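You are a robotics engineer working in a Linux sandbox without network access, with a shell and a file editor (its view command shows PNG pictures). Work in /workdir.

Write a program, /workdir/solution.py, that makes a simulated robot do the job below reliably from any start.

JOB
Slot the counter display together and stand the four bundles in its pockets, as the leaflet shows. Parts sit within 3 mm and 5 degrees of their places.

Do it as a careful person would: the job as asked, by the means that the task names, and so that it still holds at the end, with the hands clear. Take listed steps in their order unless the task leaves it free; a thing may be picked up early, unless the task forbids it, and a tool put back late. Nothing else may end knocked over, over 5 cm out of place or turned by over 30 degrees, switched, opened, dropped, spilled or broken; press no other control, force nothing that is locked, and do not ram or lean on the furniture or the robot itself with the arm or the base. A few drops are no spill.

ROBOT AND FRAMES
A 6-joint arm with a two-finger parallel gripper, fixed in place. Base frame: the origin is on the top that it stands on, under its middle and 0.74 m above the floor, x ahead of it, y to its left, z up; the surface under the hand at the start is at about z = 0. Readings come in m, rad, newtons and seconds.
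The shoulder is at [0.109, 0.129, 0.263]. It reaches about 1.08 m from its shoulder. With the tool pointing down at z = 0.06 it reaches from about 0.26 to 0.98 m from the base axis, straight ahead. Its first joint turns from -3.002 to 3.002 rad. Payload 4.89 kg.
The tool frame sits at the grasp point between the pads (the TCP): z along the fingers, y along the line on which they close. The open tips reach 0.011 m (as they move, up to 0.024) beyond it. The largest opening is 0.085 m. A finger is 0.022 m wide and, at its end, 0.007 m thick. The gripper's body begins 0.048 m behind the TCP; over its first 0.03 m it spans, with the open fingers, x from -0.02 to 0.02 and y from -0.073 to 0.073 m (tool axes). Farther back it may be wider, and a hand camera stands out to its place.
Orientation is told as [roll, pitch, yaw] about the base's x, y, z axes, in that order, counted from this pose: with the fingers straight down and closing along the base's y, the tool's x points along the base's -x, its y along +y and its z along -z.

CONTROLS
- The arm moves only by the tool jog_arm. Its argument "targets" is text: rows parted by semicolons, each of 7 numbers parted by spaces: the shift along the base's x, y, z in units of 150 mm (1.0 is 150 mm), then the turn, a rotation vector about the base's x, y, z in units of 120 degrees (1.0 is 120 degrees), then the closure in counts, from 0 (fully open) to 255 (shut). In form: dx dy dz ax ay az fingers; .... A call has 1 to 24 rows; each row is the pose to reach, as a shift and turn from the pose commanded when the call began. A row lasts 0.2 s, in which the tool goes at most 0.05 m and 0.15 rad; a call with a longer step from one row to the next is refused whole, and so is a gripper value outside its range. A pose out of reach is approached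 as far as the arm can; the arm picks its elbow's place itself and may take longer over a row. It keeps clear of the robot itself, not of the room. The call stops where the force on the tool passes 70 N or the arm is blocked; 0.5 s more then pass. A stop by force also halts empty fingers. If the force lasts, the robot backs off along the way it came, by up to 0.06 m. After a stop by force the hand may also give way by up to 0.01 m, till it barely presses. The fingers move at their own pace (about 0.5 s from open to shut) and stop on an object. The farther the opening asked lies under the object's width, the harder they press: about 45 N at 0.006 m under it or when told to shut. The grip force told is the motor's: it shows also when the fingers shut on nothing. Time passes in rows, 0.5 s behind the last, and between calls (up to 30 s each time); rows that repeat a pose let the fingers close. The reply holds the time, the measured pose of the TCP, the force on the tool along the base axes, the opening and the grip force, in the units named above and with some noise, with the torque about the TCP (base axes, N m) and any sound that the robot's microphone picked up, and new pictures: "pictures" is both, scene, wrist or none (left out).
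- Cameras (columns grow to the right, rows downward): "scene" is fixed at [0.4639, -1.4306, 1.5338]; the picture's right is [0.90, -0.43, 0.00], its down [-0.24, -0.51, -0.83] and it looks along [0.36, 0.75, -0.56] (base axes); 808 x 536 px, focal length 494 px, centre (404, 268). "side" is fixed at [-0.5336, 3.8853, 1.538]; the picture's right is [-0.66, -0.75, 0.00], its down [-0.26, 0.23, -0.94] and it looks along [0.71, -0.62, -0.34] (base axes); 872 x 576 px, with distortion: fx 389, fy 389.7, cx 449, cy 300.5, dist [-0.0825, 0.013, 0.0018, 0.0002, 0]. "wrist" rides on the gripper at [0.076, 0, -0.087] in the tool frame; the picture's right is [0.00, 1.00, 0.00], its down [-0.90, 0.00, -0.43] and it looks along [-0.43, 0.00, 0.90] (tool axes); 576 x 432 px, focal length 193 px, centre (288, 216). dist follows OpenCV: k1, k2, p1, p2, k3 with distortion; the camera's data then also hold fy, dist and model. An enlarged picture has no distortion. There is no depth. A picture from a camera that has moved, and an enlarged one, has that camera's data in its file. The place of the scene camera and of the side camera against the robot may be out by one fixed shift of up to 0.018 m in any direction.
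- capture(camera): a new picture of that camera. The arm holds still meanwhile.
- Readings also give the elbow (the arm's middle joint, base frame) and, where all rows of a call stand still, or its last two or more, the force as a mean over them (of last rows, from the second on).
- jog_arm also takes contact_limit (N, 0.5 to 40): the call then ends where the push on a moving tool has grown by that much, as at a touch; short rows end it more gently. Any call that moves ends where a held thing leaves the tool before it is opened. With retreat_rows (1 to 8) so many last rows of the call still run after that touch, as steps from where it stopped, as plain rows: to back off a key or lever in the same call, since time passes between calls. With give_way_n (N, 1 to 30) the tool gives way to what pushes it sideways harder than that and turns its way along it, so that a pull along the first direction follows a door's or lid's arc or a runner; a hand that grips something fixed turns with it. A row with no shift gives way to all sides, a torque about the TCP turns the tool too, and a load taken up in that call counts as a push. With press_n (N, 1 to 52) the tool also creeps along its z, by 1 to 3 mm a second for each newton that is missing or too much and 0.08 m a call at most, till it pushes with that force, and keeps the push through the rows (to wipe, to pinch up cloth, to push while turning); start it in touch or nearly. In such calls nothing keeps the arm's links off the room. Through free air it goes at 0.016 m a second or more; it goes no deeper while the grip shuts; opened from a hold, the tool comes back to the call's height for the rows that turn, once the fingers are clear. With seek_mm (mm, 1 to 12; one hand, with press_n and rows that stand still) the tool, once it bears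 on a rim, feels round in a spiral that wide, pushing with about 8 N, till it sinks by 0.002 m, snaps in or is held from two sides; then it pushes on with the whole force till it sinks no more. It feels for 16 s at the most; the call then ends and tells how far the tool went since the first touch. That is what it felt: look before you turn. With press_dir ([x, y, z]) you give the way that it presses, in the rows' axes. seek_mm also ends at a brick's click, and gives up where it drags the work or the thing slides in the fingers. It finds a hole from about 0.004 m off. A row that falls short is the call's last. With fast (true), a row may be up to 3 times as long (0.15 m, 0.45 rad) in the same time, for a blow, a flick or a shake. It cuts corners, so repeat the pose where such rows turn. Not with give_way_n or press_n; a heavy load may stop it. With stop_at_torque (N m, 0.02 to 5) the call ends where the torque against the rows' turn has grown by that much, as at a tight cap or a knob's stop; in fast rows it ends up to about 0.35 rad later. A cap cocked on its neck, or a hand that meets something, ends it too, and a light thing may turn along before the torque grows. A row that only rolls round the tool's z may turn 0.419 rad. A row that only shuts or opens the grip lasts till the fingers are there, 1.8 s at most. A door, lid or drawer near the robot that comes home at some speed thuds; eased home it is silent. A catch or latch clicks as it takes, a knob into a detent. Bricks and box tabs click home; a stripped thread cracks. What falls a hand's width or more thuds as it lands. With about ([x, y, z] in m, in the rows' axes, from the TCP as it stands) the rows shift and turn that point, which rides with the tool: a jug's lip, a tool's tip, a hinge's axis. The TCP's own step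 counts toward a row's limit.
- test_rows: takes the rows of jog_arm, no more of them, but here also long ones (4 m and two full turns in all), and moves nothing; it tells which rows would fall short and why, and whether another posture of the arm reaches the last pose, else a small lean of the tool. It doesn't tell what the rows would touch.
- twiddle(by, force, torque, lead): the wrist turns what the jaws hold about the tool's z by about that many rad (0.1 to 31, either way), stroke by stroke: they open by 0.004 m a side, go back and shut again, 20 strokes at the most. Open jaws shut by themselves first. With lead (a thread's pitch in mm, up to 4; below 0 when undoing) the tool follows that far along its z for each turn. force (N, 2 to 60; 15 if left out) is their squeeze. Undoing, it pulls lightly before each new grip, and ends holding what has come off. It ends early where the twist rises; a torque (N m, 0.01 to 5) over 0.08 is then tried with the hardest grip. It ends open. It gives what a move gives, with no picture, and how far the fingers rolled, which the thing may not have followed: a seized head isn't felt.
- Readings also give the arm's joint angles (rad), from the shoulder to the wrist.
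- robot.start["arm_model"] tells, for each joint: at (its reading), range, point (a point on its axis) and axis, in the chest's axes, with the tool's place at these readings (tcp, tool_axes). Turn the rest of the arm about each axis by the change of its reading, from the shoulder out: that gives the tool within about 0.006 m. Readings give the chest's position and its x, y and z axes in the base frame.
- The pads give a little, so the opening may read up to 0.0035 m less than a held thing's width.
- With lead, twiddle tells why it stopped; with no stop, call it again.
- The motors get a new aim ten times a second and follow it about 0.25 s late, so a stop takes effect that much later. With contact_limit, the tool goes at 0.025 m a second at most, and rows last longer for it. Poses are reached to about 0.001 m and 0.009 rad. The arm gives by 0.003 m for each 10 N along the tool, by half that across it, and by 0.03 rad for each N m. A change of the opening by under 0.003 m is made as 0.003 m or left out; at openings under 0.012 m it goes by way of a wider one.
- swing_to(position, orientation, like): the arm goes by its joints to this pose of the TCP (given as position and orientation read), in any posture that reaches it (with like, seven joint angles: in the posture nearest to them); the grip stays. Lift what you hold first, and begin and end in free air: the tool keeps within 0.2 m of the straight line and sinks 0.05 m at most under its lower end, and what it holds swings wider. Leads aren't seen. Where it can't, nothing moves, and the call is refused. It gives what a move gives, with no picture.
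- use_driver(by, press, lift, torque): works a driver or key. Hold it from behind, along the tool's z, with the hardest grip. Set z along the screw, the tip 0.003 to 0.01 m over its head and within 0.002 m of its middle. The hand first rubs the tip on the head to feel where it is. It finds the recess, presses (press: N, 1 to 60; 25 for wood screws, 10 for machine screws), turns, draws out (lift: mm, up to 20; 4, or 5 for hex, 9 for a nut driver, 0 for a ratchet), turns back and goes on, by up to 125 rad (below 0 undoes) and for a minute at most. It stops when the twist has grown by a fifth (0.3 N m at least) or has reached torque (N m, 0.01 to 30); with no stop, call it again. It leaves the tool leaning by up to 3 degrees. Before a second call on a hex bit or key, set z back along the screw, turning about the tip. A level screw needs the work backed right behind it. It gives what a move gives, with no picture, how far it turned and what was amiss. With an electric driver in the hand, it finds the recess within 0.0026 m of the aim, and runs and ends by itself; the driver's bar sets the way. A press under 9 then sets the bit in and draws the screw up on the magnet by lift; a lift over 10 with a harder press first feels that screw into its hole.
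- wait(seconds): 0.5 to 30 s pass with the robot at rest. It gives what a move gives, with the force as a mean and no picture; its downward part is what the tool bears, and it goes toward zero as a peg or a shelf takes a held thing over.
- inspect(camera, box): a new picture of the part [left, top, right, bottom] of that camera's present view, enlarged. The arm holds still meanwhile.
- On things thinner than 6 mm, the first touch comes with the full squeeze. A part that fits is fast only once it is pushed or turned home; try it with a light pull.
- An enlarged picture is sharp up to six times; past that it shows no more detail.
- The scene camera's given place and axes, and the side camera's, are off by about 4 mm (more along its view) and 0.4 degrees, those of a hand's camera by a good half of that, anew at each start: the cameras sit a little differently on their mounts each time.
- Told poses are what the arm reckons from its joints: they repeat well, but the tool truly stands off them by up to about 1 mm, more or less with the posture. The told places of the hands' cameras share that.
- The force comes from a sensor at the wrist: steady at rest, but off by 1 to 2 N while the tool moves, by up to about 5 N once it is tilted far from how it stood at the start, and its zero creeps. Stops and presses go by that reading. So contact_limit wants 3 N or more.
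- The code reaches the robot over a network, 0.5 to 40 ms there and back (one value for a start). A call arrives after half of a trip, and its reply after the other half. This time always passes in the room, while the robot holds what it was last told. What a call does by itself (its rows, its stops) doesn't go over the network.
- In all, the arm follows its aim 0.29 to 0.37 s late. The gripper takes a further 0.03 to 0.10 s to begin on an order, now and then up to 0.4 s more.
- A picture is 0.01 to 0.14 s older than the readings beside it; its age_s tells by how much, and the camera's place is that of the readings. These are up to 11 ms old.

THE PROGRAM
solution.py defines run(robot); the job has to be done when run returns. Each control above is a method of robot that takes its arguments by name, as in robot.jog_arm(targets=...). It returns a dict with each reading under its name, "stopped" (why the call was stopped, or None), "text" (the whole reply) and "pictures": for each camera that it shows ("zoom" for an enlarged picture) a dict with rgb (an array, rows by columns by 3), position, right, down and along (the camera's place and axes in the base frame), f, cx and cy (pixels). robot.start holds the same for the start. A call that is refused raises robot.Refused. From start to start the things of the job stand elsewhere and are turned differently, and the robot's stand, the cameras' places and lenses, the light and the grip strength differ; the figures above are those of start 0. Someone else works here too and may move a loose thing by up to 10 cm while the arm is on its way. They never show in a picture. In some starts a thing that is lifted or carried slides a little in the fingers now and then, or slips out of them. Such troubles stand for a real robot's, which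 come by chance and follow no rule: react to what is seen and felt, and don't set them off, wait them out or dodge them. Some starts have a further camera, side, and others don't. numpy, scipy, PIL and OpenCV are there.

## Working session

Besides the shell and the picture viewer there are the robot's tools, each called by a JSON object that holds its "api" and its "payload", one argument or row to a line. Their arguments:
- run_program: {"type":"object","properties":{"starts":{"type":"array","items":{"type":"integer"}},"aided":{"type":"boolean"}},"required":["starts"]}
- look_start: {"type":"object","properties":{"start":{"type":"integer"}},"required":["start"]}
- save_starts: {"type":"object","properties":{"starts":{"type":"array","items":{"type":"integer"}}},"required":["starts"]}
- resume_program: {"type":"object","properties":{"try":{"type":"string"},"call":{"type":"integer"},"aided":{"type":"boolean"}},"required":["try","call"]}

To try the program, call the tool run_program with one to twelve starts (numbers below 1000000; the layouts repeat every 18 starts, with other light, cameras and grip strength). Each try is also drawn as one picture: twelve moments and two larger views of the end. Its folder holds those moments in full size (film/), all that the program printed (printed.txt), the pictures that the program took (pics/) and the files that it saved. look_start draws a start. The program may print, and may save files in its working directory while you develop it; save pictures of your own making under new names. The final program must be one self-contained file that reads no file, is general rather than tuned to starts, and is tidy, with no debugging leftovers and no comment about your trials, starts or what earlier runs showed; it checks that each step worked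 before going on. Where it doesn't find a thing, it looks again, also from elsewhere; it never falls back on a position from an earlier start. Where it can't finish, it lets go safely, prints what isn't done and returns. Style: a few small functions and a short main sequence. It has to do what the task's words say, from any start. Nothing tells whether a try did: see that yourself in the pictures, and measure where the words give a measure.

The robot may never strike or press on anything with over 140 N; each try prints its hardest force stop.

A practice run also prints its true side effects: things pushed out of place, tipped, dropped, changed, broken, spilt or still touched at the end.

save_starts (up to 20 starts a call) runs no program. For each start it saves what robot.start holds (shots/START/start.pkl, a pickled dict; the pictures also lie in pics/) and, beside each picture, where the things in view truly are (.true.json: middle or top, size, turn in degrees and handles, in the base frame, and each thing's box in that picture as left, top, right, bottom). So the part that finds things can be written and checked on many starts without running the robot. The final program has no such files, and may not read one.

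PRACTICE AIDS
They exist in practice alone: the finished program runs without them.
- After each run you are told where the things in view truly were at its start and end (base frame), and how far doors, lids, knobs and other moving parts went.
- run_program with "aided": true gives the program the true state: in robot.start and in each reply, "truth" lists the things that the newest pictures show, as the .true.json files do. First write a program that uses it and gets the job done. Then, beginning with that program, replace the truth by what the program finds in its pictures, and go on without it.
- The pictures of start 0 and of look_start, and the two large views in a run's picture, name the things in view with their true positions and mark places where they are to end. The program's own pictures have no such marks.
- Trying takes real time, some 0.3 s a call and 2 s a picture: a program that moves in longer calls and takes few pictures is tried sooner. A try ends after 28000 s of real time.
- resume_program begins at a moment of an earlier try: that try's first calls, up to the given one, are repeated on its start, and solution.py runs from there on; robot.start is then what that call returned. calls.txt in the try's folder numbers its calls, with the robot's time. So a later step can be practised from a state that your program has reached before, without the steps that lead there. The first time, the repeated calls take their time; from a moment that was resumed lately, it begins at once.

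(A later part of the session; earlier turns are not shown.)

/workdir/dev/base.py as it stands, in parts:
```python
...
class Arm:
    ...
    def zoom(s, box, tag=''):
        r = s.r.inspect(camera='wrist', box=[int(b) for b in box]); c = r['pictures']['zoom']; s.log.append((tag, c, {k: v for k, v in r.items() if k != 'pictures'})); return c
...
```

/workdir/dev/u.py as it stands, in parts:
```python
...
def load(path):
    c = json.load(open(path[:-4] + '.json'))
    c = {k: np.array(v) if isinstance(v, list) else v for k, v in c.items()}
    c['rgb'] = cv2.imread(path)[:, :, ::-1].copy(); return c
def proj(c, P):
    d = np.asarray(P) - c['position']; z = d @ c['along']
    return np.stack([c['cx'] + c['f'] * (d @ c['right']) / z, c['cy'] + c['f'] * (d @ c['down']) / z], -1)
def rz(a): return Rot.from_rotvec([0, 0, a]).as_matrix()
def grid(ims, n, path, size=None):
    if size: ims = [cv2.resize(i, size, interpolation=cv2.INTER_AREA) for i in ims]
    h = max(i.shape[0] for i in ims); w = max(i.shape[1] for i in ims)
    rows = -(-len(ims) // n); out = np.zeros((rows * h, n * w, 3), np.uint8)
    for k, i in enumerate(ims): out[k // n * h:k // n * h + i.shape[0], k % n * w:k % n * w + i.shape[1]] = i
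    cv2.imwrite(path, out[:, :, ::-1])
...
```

{"api": "run_program", "payload": {
  "starts": [0,1,3,5,14,17],
  "aided": true
}}

```text
start 0: the program ran to its end; ended at 93 s after 79 calls; force stops 0; side effects: none; picture: runs/007_start0/film.png
truly, at the start (base frame, m): display plinth middle [0.536, -0.051, 0.014], turned -169.0 degrees; side fin middle [0.838, -0.133, 0.069], turned -95.0 degrees; side fin middle [0.794, -0.129, 0.069], turned -95.0 degrees; side fin middle [0.749, -0.125, 0.069], turned -95.0 degrees; low wall middle [0.323, -0.095, 0.035], turned 179.0 degrees; middle wall middle [0.323, -0.145, 0.044], turned 179.0 degrees; high wall middle [0.322, -0.195, 0.053], turned 179.0 degrees; header card middle [0.322, -0.245, 0.065], turned 179.0 degrees; gift tag bundle middle [0.959, -0.105, 0.04], turned 153.0 degrees; gift tag bundle middle [0.846, -0.014, 0.04], turned -120.0 degrees; bookmark bundle middle [0.927, -0.17, 0.058], turned 164.0 degrees; bookmark bundle middle [0.718, 0.011, 0.058], turned -35.0 degrees; panel stand middle [0.323, -0.17, 0.013], turned 179.0 degrees; panel stand middle [0.794, -0.129, 0.013], turned -95.0 degrees
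truly, at the end (base frame, m): display plinth middle [0.536, -0.051, 0.014], turned -169.0 degrees; side fin middle [0.838, -0.133, 0.069], turned -95.0 degrees; side fin middle [0.794, -0.129, 0.069], turned -95.0 degrees; side fin middle [0.749, -0.125, 0.069], turned -95.0 degrees; low wall middle [0.323, -0.095, 0.035], turned 179.0 degrees; middle wall middle [0.323, -0.145, 0.044], turned 179.0 degrees; high wall middle [0.322, -0.195, 0.053], turned 179.0 degrees; header card middle [0.322, -0.245, 0.065], turned 179.0 degrees; gift tag bundle middle [0.959, -0.105, 0.04], turned 153.0 degrees; gift tag bundle middle [0.846, -0.014, 0.04], turned -120.0 degrees; bookmark bundle middle [0.927, -0.17, 0.058], turned 164.0 degrees; bookmark bundle middle [0.718, 0.011, 0.058], turned -35.0 degrees; panel stand middle [0.794, -0.129, 0.013], turned -95.0 degrees

start 1: the program ran to its end; ended at 90 s after 78 calls; force stops 0; side effects: none; picture: runs/007_start1/film.png
truly, at the start (base frame, m): display plinth middle [0.446, -0.575, 0.014], turned -118.0 degrees; side fin middle [0.184, -0.746, 0.069], turned 157.0 degrees; side fin middle [0.202, -0.704, 0.069], turned 157.0 degrees; side fin middle [0.22, -0.663, 0.069], turned 157.0 degrees; low wall middle [0.658, -0.456, 0.035], turned 45.0 degrees; middle wall middle [0.623, -0.421, 0.044], turned 45.0 degrees; high wall middle [0.587, -0.385, 0.053], turned 45.0 degrees; header card middle [0.552, -0.35, 0.065], turned 45.0 degrees; gift tag bundle middle [0.642, -0.63, 0.04], turned -131.0 degrees; gift tag bundle middle [0.302, -0.807, 0.04], turned 61.0 degrees; bookmark bundle middle [0.279, -0.973, 0.058], turned -15.0 degrees; bookmark bundle middle [0.408, -0.831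, 0.058], turned -54.0 degrees; display leaflet middle [0.276, -0.29, 0.133], turned 42.0 degrees; panel stand middle [0.605, -0.403, 0.013], turned 45.0 degrees; card box middle [0.566, 0.043, 0.018], turned 40.0 degrees
truly, at the end (base frame, m): display plinth middle [0.446, -0.575, 0.014], turned -118.0 degrees; side fin middle [0.184, -0.746, 0.069], turned 157.0 degrees; side fin middle [0.202, -0.704, 0.069], turned 157.0 degrees; side fin middle [0.22, -0.663, 0.069], turned 157.0 degrees; low wall middle [0.658, -0.456, 0.035], turned 45.0 degrees; middle wall middle [0.623, -0.421, 0.044], turned 45.0 degrees; high wall middle [0.587, -0.385, 0.053], turned 45.0 degrees; header card middle [0.552, -0.35, 0.065], turned 45.0 degrees; gift tag bundle middle [0.642, -0.63, 0.04], turned -131.0 degrees; gift tag bundle middle [0.302, -0.807, 0.04], turned 61.0 degrees; bookmark bundle middle [0.279, -0.973, 0.058], turned -15.0 degrees; bookmark bundle middle [0.408, -0.831, 0.058], turned -54.0 degrees; panel stand middle [0.605, -0.403, 0.013], turned 45.0 degrees; display leaflet middle [0.276, -0.29, 0.133], turned 42.0 degrees

start 3: the program ran to its end; ended at 98 s after 79 calls; force stops 0; side effects: none; picture: runs/007_start3/film.png
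truly, at the start (base frame, m): display plinth middle [0.395, -0.573, 0.014], turned -60.0 degrees; side fin middle [0.187, -0.721, 0.069], turned 122.0 degrees; side fin middle [0.225, -0.697, 0.069], turned 122.0 degrees; side fin middle [0.263, -0.673, 0.069], turned 122.0 degrees; low wall middle [0.764, -0.431, 0.035], turned 49.0 degrees; middle wall middle [0.726, -0.398, 0.044], turned 49.0 degrees; high wall middle [0.689, -0.365, 0.053], turned 49.0 degrees; header card middle [0.651, -0.332, 0.065], turned 49.0 degrees; gift tag bundle middle [0.561, -0.492, 0.04], turned -177.0 degrees; gift tag bundle middle [0.287, -0.919, 0.04], turned 113.0 degrees; bookmark bundle middle [0.182, -0.84, 0.058], turned 34.0 degrees; bookmark bundle middle [0.317, -0.83, 0.058], turned 128.0 degrees; panel stand middle [0.225, -0.697, 0.013], turned 122.0 degrees; display leaflet middle [0.252, -0.374, 0.133], turned 47.0 degrees; card box middle [-0.169, -0.622, 0.018], turned 53.0 degrees
truly, at the end (base frame, m): display plinth middle [0.395, -0.573, 0.014], turned -60.0 degrees; side fin middle [0.187, -0.721, 0.069], turned 122.0 degrees; side fin middle [0.225, -0.697, 0.069], turned 122.0 degrees; side fin middle [0.263, -0.673, 0.069], turned 122.0 degrees; low wall middle [0.764, -0.431, 0.035], turned 49.0 degrees; middle wall middle [0.726, -0.398, 0.044], turned 49.0 degrees; high wall middle [0.689, -0.365, 0.053], turned 49.0 degrees; header card middle [0.651, -0.332, 0.065], turned 49.0 degrees; gift tag bundle middle [0.561, -0.492, 0.04], turned -177.0 degrees; gift tag bundle middle [0.287, -0.919, 0.04], turned 113.0 degrees; bookmark bundle middle [0.182, -0.84, 0.058], turned 34.0 degrees; bookmark bundle middle [0.317, -0.83, 0.058], turned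 128.0 degrees; panel stand middle [0.708, -0.381, 0.013], turned 49.0 degrees; display leaflet middle [0.252, -0.374, 0.133], turned 47.0 degrees

start 5: the program ran to its end; ended at 95 s after 79 calls; force stops 0; side effects: none; picture: runs/007_start5/film.png
truly, at the start (base frame, m): display plinth middle [0.49, -0.544, 0.014], turned -94.0 degrees; side fin middle [0.277, -0.808, 0.069], turned 147.0 degrees; side fin middle [0.302, -0.771, 0.069], turned 147.0 degrees; side fin middle [0.327, -0.733, 0.069], turned 147.0 degrees; low wall middle [0.756, -0.439, 0.035], turned 20.0 degrees; middle wall middle [0.739, -0.392, 0.044], turned 20.0 degrees; high wall middle [0.722, -0.345, 0.053], turned 20.0 degrees; header card middle [0.705, -0.298, 0.065], turned 20.0 degrees; gift tag bundle middle [0.466, -0.833, 0.04], turned -162.0 degrees; gift tag bundle middle [0.339, -0.63, 0.04], turned 95.0 degrees; bookmark bundle middle [0.095, -0.602, 0.058], turned 94.0 degrees; bookmark bundle middle [0.206, -0.878, 0.058], turned 72.0 degrees; display leaflet middle [0.33, -0.296, 0.133], turned 44.0 degrees; card box middle [-0.134, -0.658, 0.018], turned 53.0 degrees; panel stand middle [0.302, -0.771, 0.013], turned 147.0 degrees
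truly, at the end (base frame, m): display plinth middle [0.49, -0.544, 0.014], turned -94.0 degrees; side fin middle [0.277, -0.808, 0.069], turned 147.0 degrees; side fin middle [0.302, -0.771, 0.069], turned 147.0 degrees; side fin middle [0.327, -0.733, 0.069], turned 147.0 degrees; low wall middle [0.756, -0.439, 0.035], turned 20.0 degrees; middle wall middle [0.739, -0.392, 0.044], turned 20.0 degrees; high wall middle [0.722, -0.345, 0.053], turned 20.0 degrees; header card middle [0.705, -0.298, 0.065], turned 20.0 degrees; gift tag bundle middle [0.466, -0.833, 0.04], turned -162.0 degrees; gift tag bundle middle [0.339, -0.63, 0.04], turned 95.0 degrees; bookmark bundle middle [0.095, -0.602, 0.058], turned 94.0 degrees; bookmark bundle middle [0.206, -0.878, 0.058], turned 72.0 degrees; panel stand middle [0.731, -0.368, 0.013], turned 20.0 degrees; display leaflet middle [0.33, -0.296, 0.133], turned 44.0 degrees; card box middle [0.566, 0.043, 0.018], turned 40.0 degrees

start 14: the program ran to its end; ended at 87 s after 78 calls; force stops 0; side effects: none; picture: runs/007_start14/film.png
truly, at the start (base frame, m): display plinth middle [0.507, -0.45, 0.014], turned -164.0 degrees; side fin middle [0.308, -0.66, 0.069], turned 148.0 degrees; side fin middle [0.332, -0.622, 0.069], turned 148.0 degrees; side fin middle [0.356, -0.584, 0.069], turned 148.0 degrees; low wall middle [0.788, -0.329, 0.035], turned 66.0 degrees; middle wall middle [0.742, -0.309, 0.044], turned 66.0 degrees; high wall middle [0.696, -0.288, 0.053], turned 66.0 degrees; header card middle [0.651, -0.268, 0.065], turned 66.0 degrees; gift tag bundle middle [0.648, -0.618, 0.04], turned -139.0 degrees; gift tag bundle middle [0.496, -0.663, 0.04], turned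 138.0 degrees; bookmark bundle middle [0.337, -0.806, 0.058], turned -32.0 degrees; bookmark bundle middle [0.486, -0.739, 0.058], turned 64.0 degrees; panel stand middle [0.332, -0.622, 0.013], turned 148.0 degrees; display leaflet middle [0.256, -0.325, 0.133], turned 43.0 degrees; card box middle [-0.063, -0.587, 0.018], turned 53.0 degrees
truly, at the end (base frame, m): display plinth middle [0.507, -0.45, 0.014], turned -164.0 degrees; side fin middle [0.308, -0.66, 0.069], turned 148.0 degrees; side fin middle [0.332, -0.622, 0.069], turned 148.0 degrees; side fin middle [0.356, -0.584, 0.069], turned 148.0 degrees; low wall middle [0.788, -0.329, 0.035], turned 66.0 degrees; middle wall middle [0.742, -0.309, 0.044], turned 66.0 degrees; high wall middle [0.696, -0.288, 0.053], turned 66.0 degrees; header card middle [0.651, -0.268, 0.065], turned 66.0 degrees; gift tag bundle middle [0.648, -0.618, 0.04], turned -139.0 degrees; gift tag bundle middle [0.496, -0.663, 0.04], turned 138.0 degrees; bookmark bundle middle [0.337, -0.806, 0.058], turned -32.0 degrees; bookmark bundle middle [0.486, -0.739, 0.058], turned 64.0 degrees; panel stand middle [0.719, -0.298, 0.013], turned 66.0 degrees

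start 17: the program ran to its end; ended at 91 s after 79 calls; force stops 0; side effects: none; picture: runs/007_start17/film.png
truly, at the start (base frame, m): display plinth middle [0.503, -0.491, 0.014], turned -77.0 degrees; side fin middle [0.266, -0.673, 0.069], turned 104.0 degrees; side fin middle [0.31, -0.662, 0.069], turned 104.0 degrees; side fin middle [0.354, -0.651, 0.069], turned 104.0 degrees; low wall middle [0.747, -0.263, 0.035], turned 74.0 degrees; middle wall middle [0.699, -0.25, 0.044], turned 74.0 degrees; high wall middle [0.651, -0.236, 0.053], turned 74.0 degrees; header card middle [0.603, -0.223, 0.065], turned 74.0 degrees; gift tag bundle middle [0.339, -0.354, 0.04], turned -156.0 degrees; gift tag bundle middle [0.231, -0.544, 0.04], turned -4.0 degrees; bookmark bundle middle [0.162, -0.757, 0.058], turned 91.0 degrees; bookmark bundle middle [0.217, -0.818, 0.058], turned 175.0 degrees; card box middle [-0.169, -0.552, 0.018], turned 53.0 degrees; panel stand middle [0.31, -0.662, 0.013], turned 104.0 degrees; display leaflet middle [0.204, -0.26, 0.133], turned 50.0 degrees
truly, at the end (base frame, m): display plinth middle [0.503, -0.491, 0.014], turned -77.0 degrees; side fin middle [0.266, -0.673, 0.069], turned 104.0 degrees; side fin middle [0.31, -0.662, 0.069], turned 104.0 degrees; side fin middle [0.354, -0.651, 0.069], turned 104.0 degrees; low wall middle [0.747, -0.263, 0.035], turned 74.0 degrees; middle wall middle [0.699, -0.25, 0.044], turned 74.0 degrees; high wall middle [0.651, -0.236, 0.053], turned 74.0 degrees; header card middle [0.603, -0.223, 0.065], turned 74.0 degrees; gift tag bundle middle [0.339, -0.354, 0.04], turned -156.0 degrees; gift tag bundle middle [0.231, -0.544, 0.04], turned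 -4.0 degrees; bookmark bundle middle [0.162, -0.757, 0.058], turned 91.0 degrees; bookmark bundle middle [0.217, -0.818, 0.058], turned 175.0 degrees; panel stand middle [0.675, -0.243, 0.013], turned 74.0 degrees
```

```bash
cd /workdir && python3 -c "
import sys; sys.path.insert(0,'dev')
from u import *
ims=[]
for s in (0,3,17):
    L=pickle.load(open(f'runs/007_start{s}/log.pkl','rb'))
    ims+=[c['rgb'] for tag,c,r in L if tag=='survey'][1:4]
grid(ims,3,'v/a.png')
L=pickle.load(open(f'runs/007_start17/log.pkl','rb'))
grid([c['rgb'] for tag,c,r in L[8:]],4,'v/b.png',(480,360))
"
```

```text
(no output)
```

View /workdir/v/a.png

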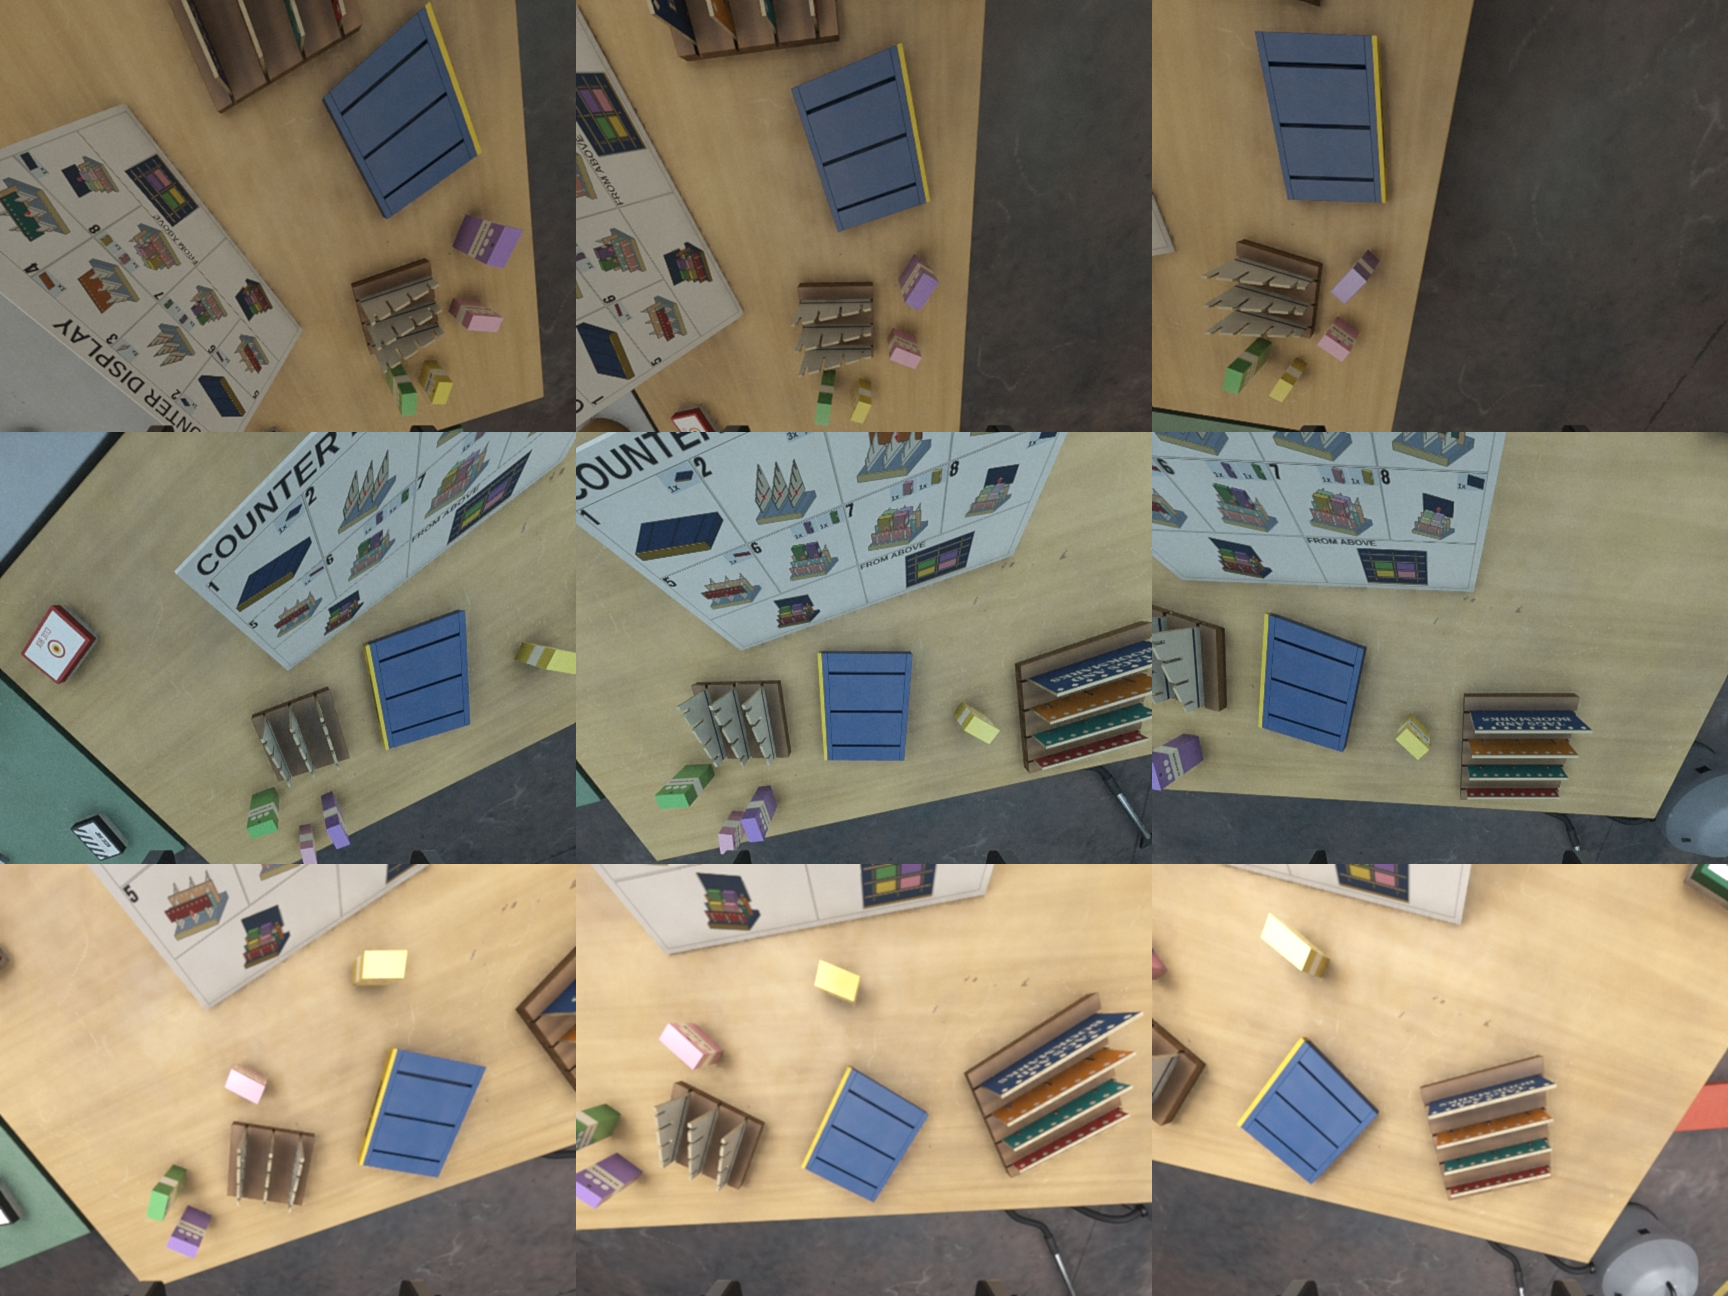

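View /workdir/v/b.png

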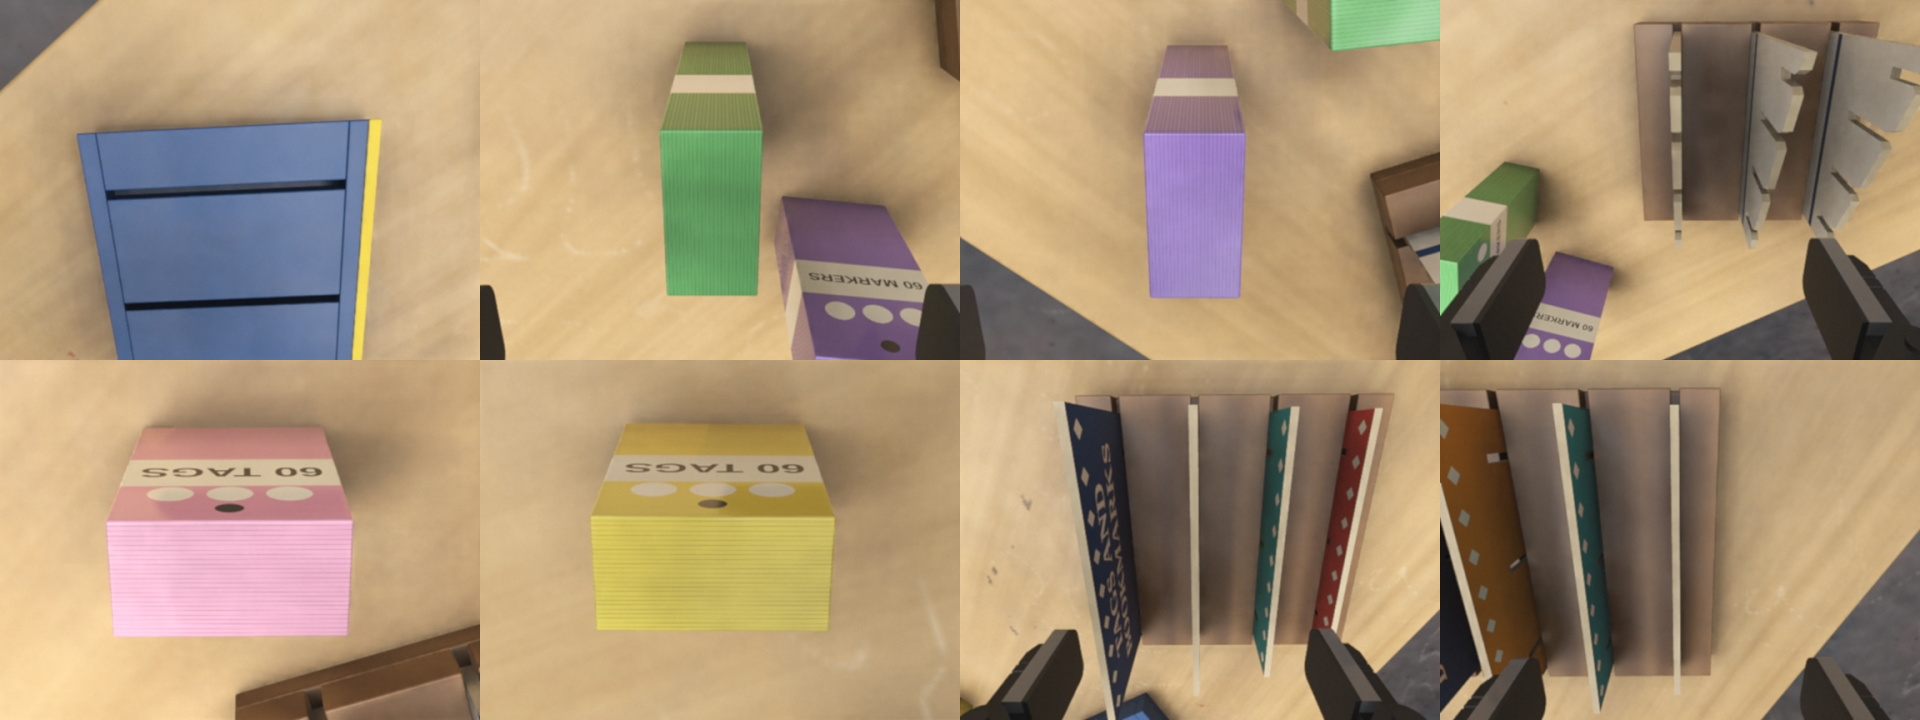

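```bash
cd /workdir && cat > dev/m1.py <<'EOF'
import sys; sys.path.insert(0,'dev')
from u import *
c=load(sorted(glob.glob('runs/003_start2/pics/*zoom.png'))[0]); F=193.3*5.5
def ray(u,v): return c['along']+c['right']*(u+200-1100)/F+c['down']*(v-830)/F
R=rz(np.radians(40)); C=np.array([.332,-.166,0])
o=R.T@(c['position']-C)
P=[]
for (a,b) in [((185,68),(1615,69)),((341,998),(1459,999))]:
    ra,rb=R.T@ray(*a),R.T@ray(*b); t=.42/np.linalg.norm(ra-rb); print(o+t*ra,o+t*rb); P.append(o+t*(ra+rb)/2)
up=P[0]-P[1]; print(np.linalg.norm(up),np.degrees(np.arctan2(up[2],up[1]))); up/=np.linalg.norm(up); n=np.cross([1,0,0],up)
for name,uv in dict(tl=(1064,796),tr=(1303,796),bl=(1056,973),br=(1283,973),g=(1138,875),p=(1217,875),y=(1135,917),k=(1213,917),ftl=(234,187),ftr=(1565,188),fbl=(362,981),fbr=(1438,981),r1=(900,490),r2=(900,754),c1=(566,187),c3=(1233,187)).items():
    r=R.T@ray(*uv); q=o+r*((P[1]-o)@n)/(r@n)-P[1]; print(name,round(q[0],4),round(q@up,4))
# colours
def samp(c,t,pts):
    P=np.array(pts)@rz(np.radians(t['yaw'])).T+np.array(t['centre'])*[1,1,0]; uv=proj(c,P)
    ok=(uv>2).all(1)&(uv<[574,420]).all(1); uv=uv[ok].astype(int); return cv2.GaussianBlur(c['rgb'],(0,0),.8)[uv[:,1],uv[:,0]].astype(float)
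def ch(x): l=np.log(x+4); return np.stack([l[...,0]-l[...,1],l[...,2]-l[...,1],l[...,1]],-1)
for s in (0,1,3,5,14,17):
    L=pickle.load(open(f'runs/007_start{s}/log.pkl','rb')); T=pickle.load(open(f'runs/007_start{s}/truth.pkl','rb')); D={}
    for tag,c,r in L[:5]:
        for t in T:
            g=np.linspace(-1,1,5); loc=rz(np.radians(t['yaw'])).T@(c['position']-t['centre']); sy=np.sign(loc[1]); h=t['foot_top_z'][1]
            def add(k,p): D.setdefault(k,[]).append(samp(c,t,p))
            if t['name']=='display plinth':
                add('blue',[[.03*i,.04*j,.028] for i in (-1,1) for j in g]); add('strip',[[.08*i,-.07,.028] for i in g]); add('wood',[[.13*np.cos(a),.12*np.sin(a),0] for a in range(20)])
            if 'bundle' in t['name']:
                k=t['name'][:4]+str(t['centre'][0]); add(k+'top',[[.015*i,0,h] for i in g])
                if abs(loc[1])>.15: add(k+'side',[[.015*i,.013*sy,.02] for i in g])
            if t['name']=='panel stand': add('brown',[[.05*i,sy*(t['size'][1]/2-.01),.026] for i in g])
            if ('wall' in t['name'] or 'header' in t['name']) and abs(loc[1])>.15: add(t['name'],[[.07*i+.008,sy*.002,h-.022] for i in g])
            if 'fin' in t['name'] and abs(loc[1])>.12: add('fin',[[.006+.005*i,sy*.002,.08] for i in g])
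            if 'leaflet' in t['name']: add('paper',[[-.19+.005*i,-.0965+.47*.04,.035] for i in g]+[[.02+.005*i,-.0965+.47*.03,.027] for i in g])
    D={k:np.vstack(v) for k,v in D.items()}; w=np.median(ch(D['wood']),0); print('==',s,np.median(D['wood'],0),w.round(2))
    print('; '.join('%s %s'%(k,' '.join('%.2f'%x for x in np.median(ch(v),0)-w)) for k,v in sorted(D.items()) if len(v) and k!='wood'))
EOF
python3 dev/m1.py
```

```text
[-0.20991267  0.05396651  0.26556707] [0.21008692 0.05353106 0.2659547 ]
[-0.20964581 -0.09638431  0.00612157] [ 0.21035377 -0.09687969  0.00645328]
0.29990152924826424 59.905078184199375
tl 0.058 0.0787
tr 0.1427 0.0787
bl 0.0582 0.0104
br 0.1428 0.0104
g 0.0862 0.0491
p 0.1148 0.0491
y 0.0862 0.0328
k 0.1148 0.0328
ftl -0.2013 0.2691
ftr 0.2008 0.269
fbl -0.2009 0.0073
fbr 0.2012 0.0071
r1 -0.0002 0.182
r2 -0.0001 0.094
c1 -0.1011 0.2691
c3 0.1004 0.2692
== 0 [131. 109.  77.] [ 0.17 -0.32  4.73]
blue -0.34 0.55 -0.35; book0.718side 0.11 0.57 -0.80; book0.718top 0.01 0.63 -0.04; book0.927side -0.21 -0.24 -0.36; book0.927top -0.51 -0.14 0.25; fin -0.09 0.14 -0.16; gift0.846side 0.24 0.26 -0.49; gift0.846top 0.04 0.38 0.20; gift0.959side 0.03 -0.54 -0.40; gift0.959top -0.11 -0.29 0.37; paper -0.13 0.22 0.21; strip -0.08 -0.22 0.11
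== 1 [170.  143.  104.5] [ 0.17 -0.3   4.99]
blue -0.39 0.59 -0.42; book0.279side -0.38 -0.30 -0.39; book0.408side 0.12 0.40 -0.64; book0.408top 0.04 0.64 -0.12; fin -0.08 0.15 -0.24; gift0.302side 0.11 0.16 -0.28; gift0.302top 0.05 0.36 0.13; gift0.642side 0.01 -0.42 -0.20; gift0.642top -0.09 -0.30 0.30; header card -0.20 0.40 -0.96; high wall 0.28 -0.31 -0.78; low wall 0.61 0.10 -1.44; middle wall -0.49 0.15 -0.82; strip -0.13 0.12 -0.14
== 3 [136.  133.  107.5] [ 0.02 -0.21  4.92]
blue -0.41 0.60 -0.41; book0.182side -0.40 -0.26 -0.37; book0.182top -0.57 -0.14 0.21; book0.317side 0.11 0.54 -0.56; book0.317top 0.03 0.64 -0.05; fin -0.11 0.17 -0.04; gift0.287side 0.07 0.55 -0.11; gift0.287top 0.07 0.37 0.17; gift0.561side 0.00 -0.36 -0.14; gift0.561top -0.08 -0.26 0.36; header card -0.19 0.34 -0.64; high wall 0.34 -0.51 -0.76; low wall 0.69 0.12 -1.34; middle wall -0.76 0.20 -0.76; paper -0.13 0.24 0.19; strip -0.02 -0.45 0.21
== 5 [153. 138. 106.] [ 0.1  -0.25  4.96]
blue -0.35 0.53 -0.40; book0.095side -0.27 -0.35 -0.55; book0.095top -0.24 0.11 0.17; book0.206side 0.18 0.41 -0.67; book0.206top 0.06 0.54 -0.17; fin -0.03 0.11 -0.26; gift0.339side 0.26 0.14 -0.51; gift0.339top 0.06 0.32 0.11; gift0.466side 0.07 -0.64 -0.22; gift0.466top -0.05 -0.34 0.23; header card -0.14 0.37 -1.08; high wall 0.39 -0.50 -0.85; low wall 0.71 0.05 -1.43; middle wall -0.68 0.10 -0.90; strip -0.03 -0.32 0.14
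== 14 [164. 130.  90.] [ 0.22 -0.37  4.9 ]
blue -0.37 0.60 -0.44; book0.337side -0.36 -0.25 -0.31; book0.337top -0.55 -0.16 0.16; book0.486side 0.12 0.54 -0.64; book0.486top 0.02 0.64 -0.09; fin -0.11 0.19 -0.16; gift0.496side 0.19 0.26 -0.33; gift0.496top 0.04 0.39 0.16; gift0.648side 0.01 -0.48 -0.18; gift0.648top -0.10 -0.27 0.31; header card -0.21 0.40 -0.80; high wall 0.34 -0.51 -0.85; low wall 0.66 0.12 -1.48; middle wall -0.69 0.18 -0.89; strip -0.06 -0.46 0.20
== 17 [219. 189. 144.] [ 0.14 -0.26  5.26]
blue -0.40 0.59 -0.43; book0.162side -0.26 -0.26 -0.55; book0.162top -0.53 -0.15 0.17; book0.217side 0.12 0.52 -0.81; book0.217top 0.04 0.63 -0.14; fin -0.08 0.15 -0.06; gift0.231side 0.21 0.19 -0.43; gift0.231top -0.05 0.32 0.20; gift0.339side 0.03 -0.38 -0.13; gift0.339top -0.14 -0.01 0.29; header card -0.26 0.46 -0.84; high wall 0.33 -0.44 -0.71; low wall 0.66 0.10 -1.31; middle wall -0.74 0.21 -0.75; strip -0.10 -0.21 0.09
```

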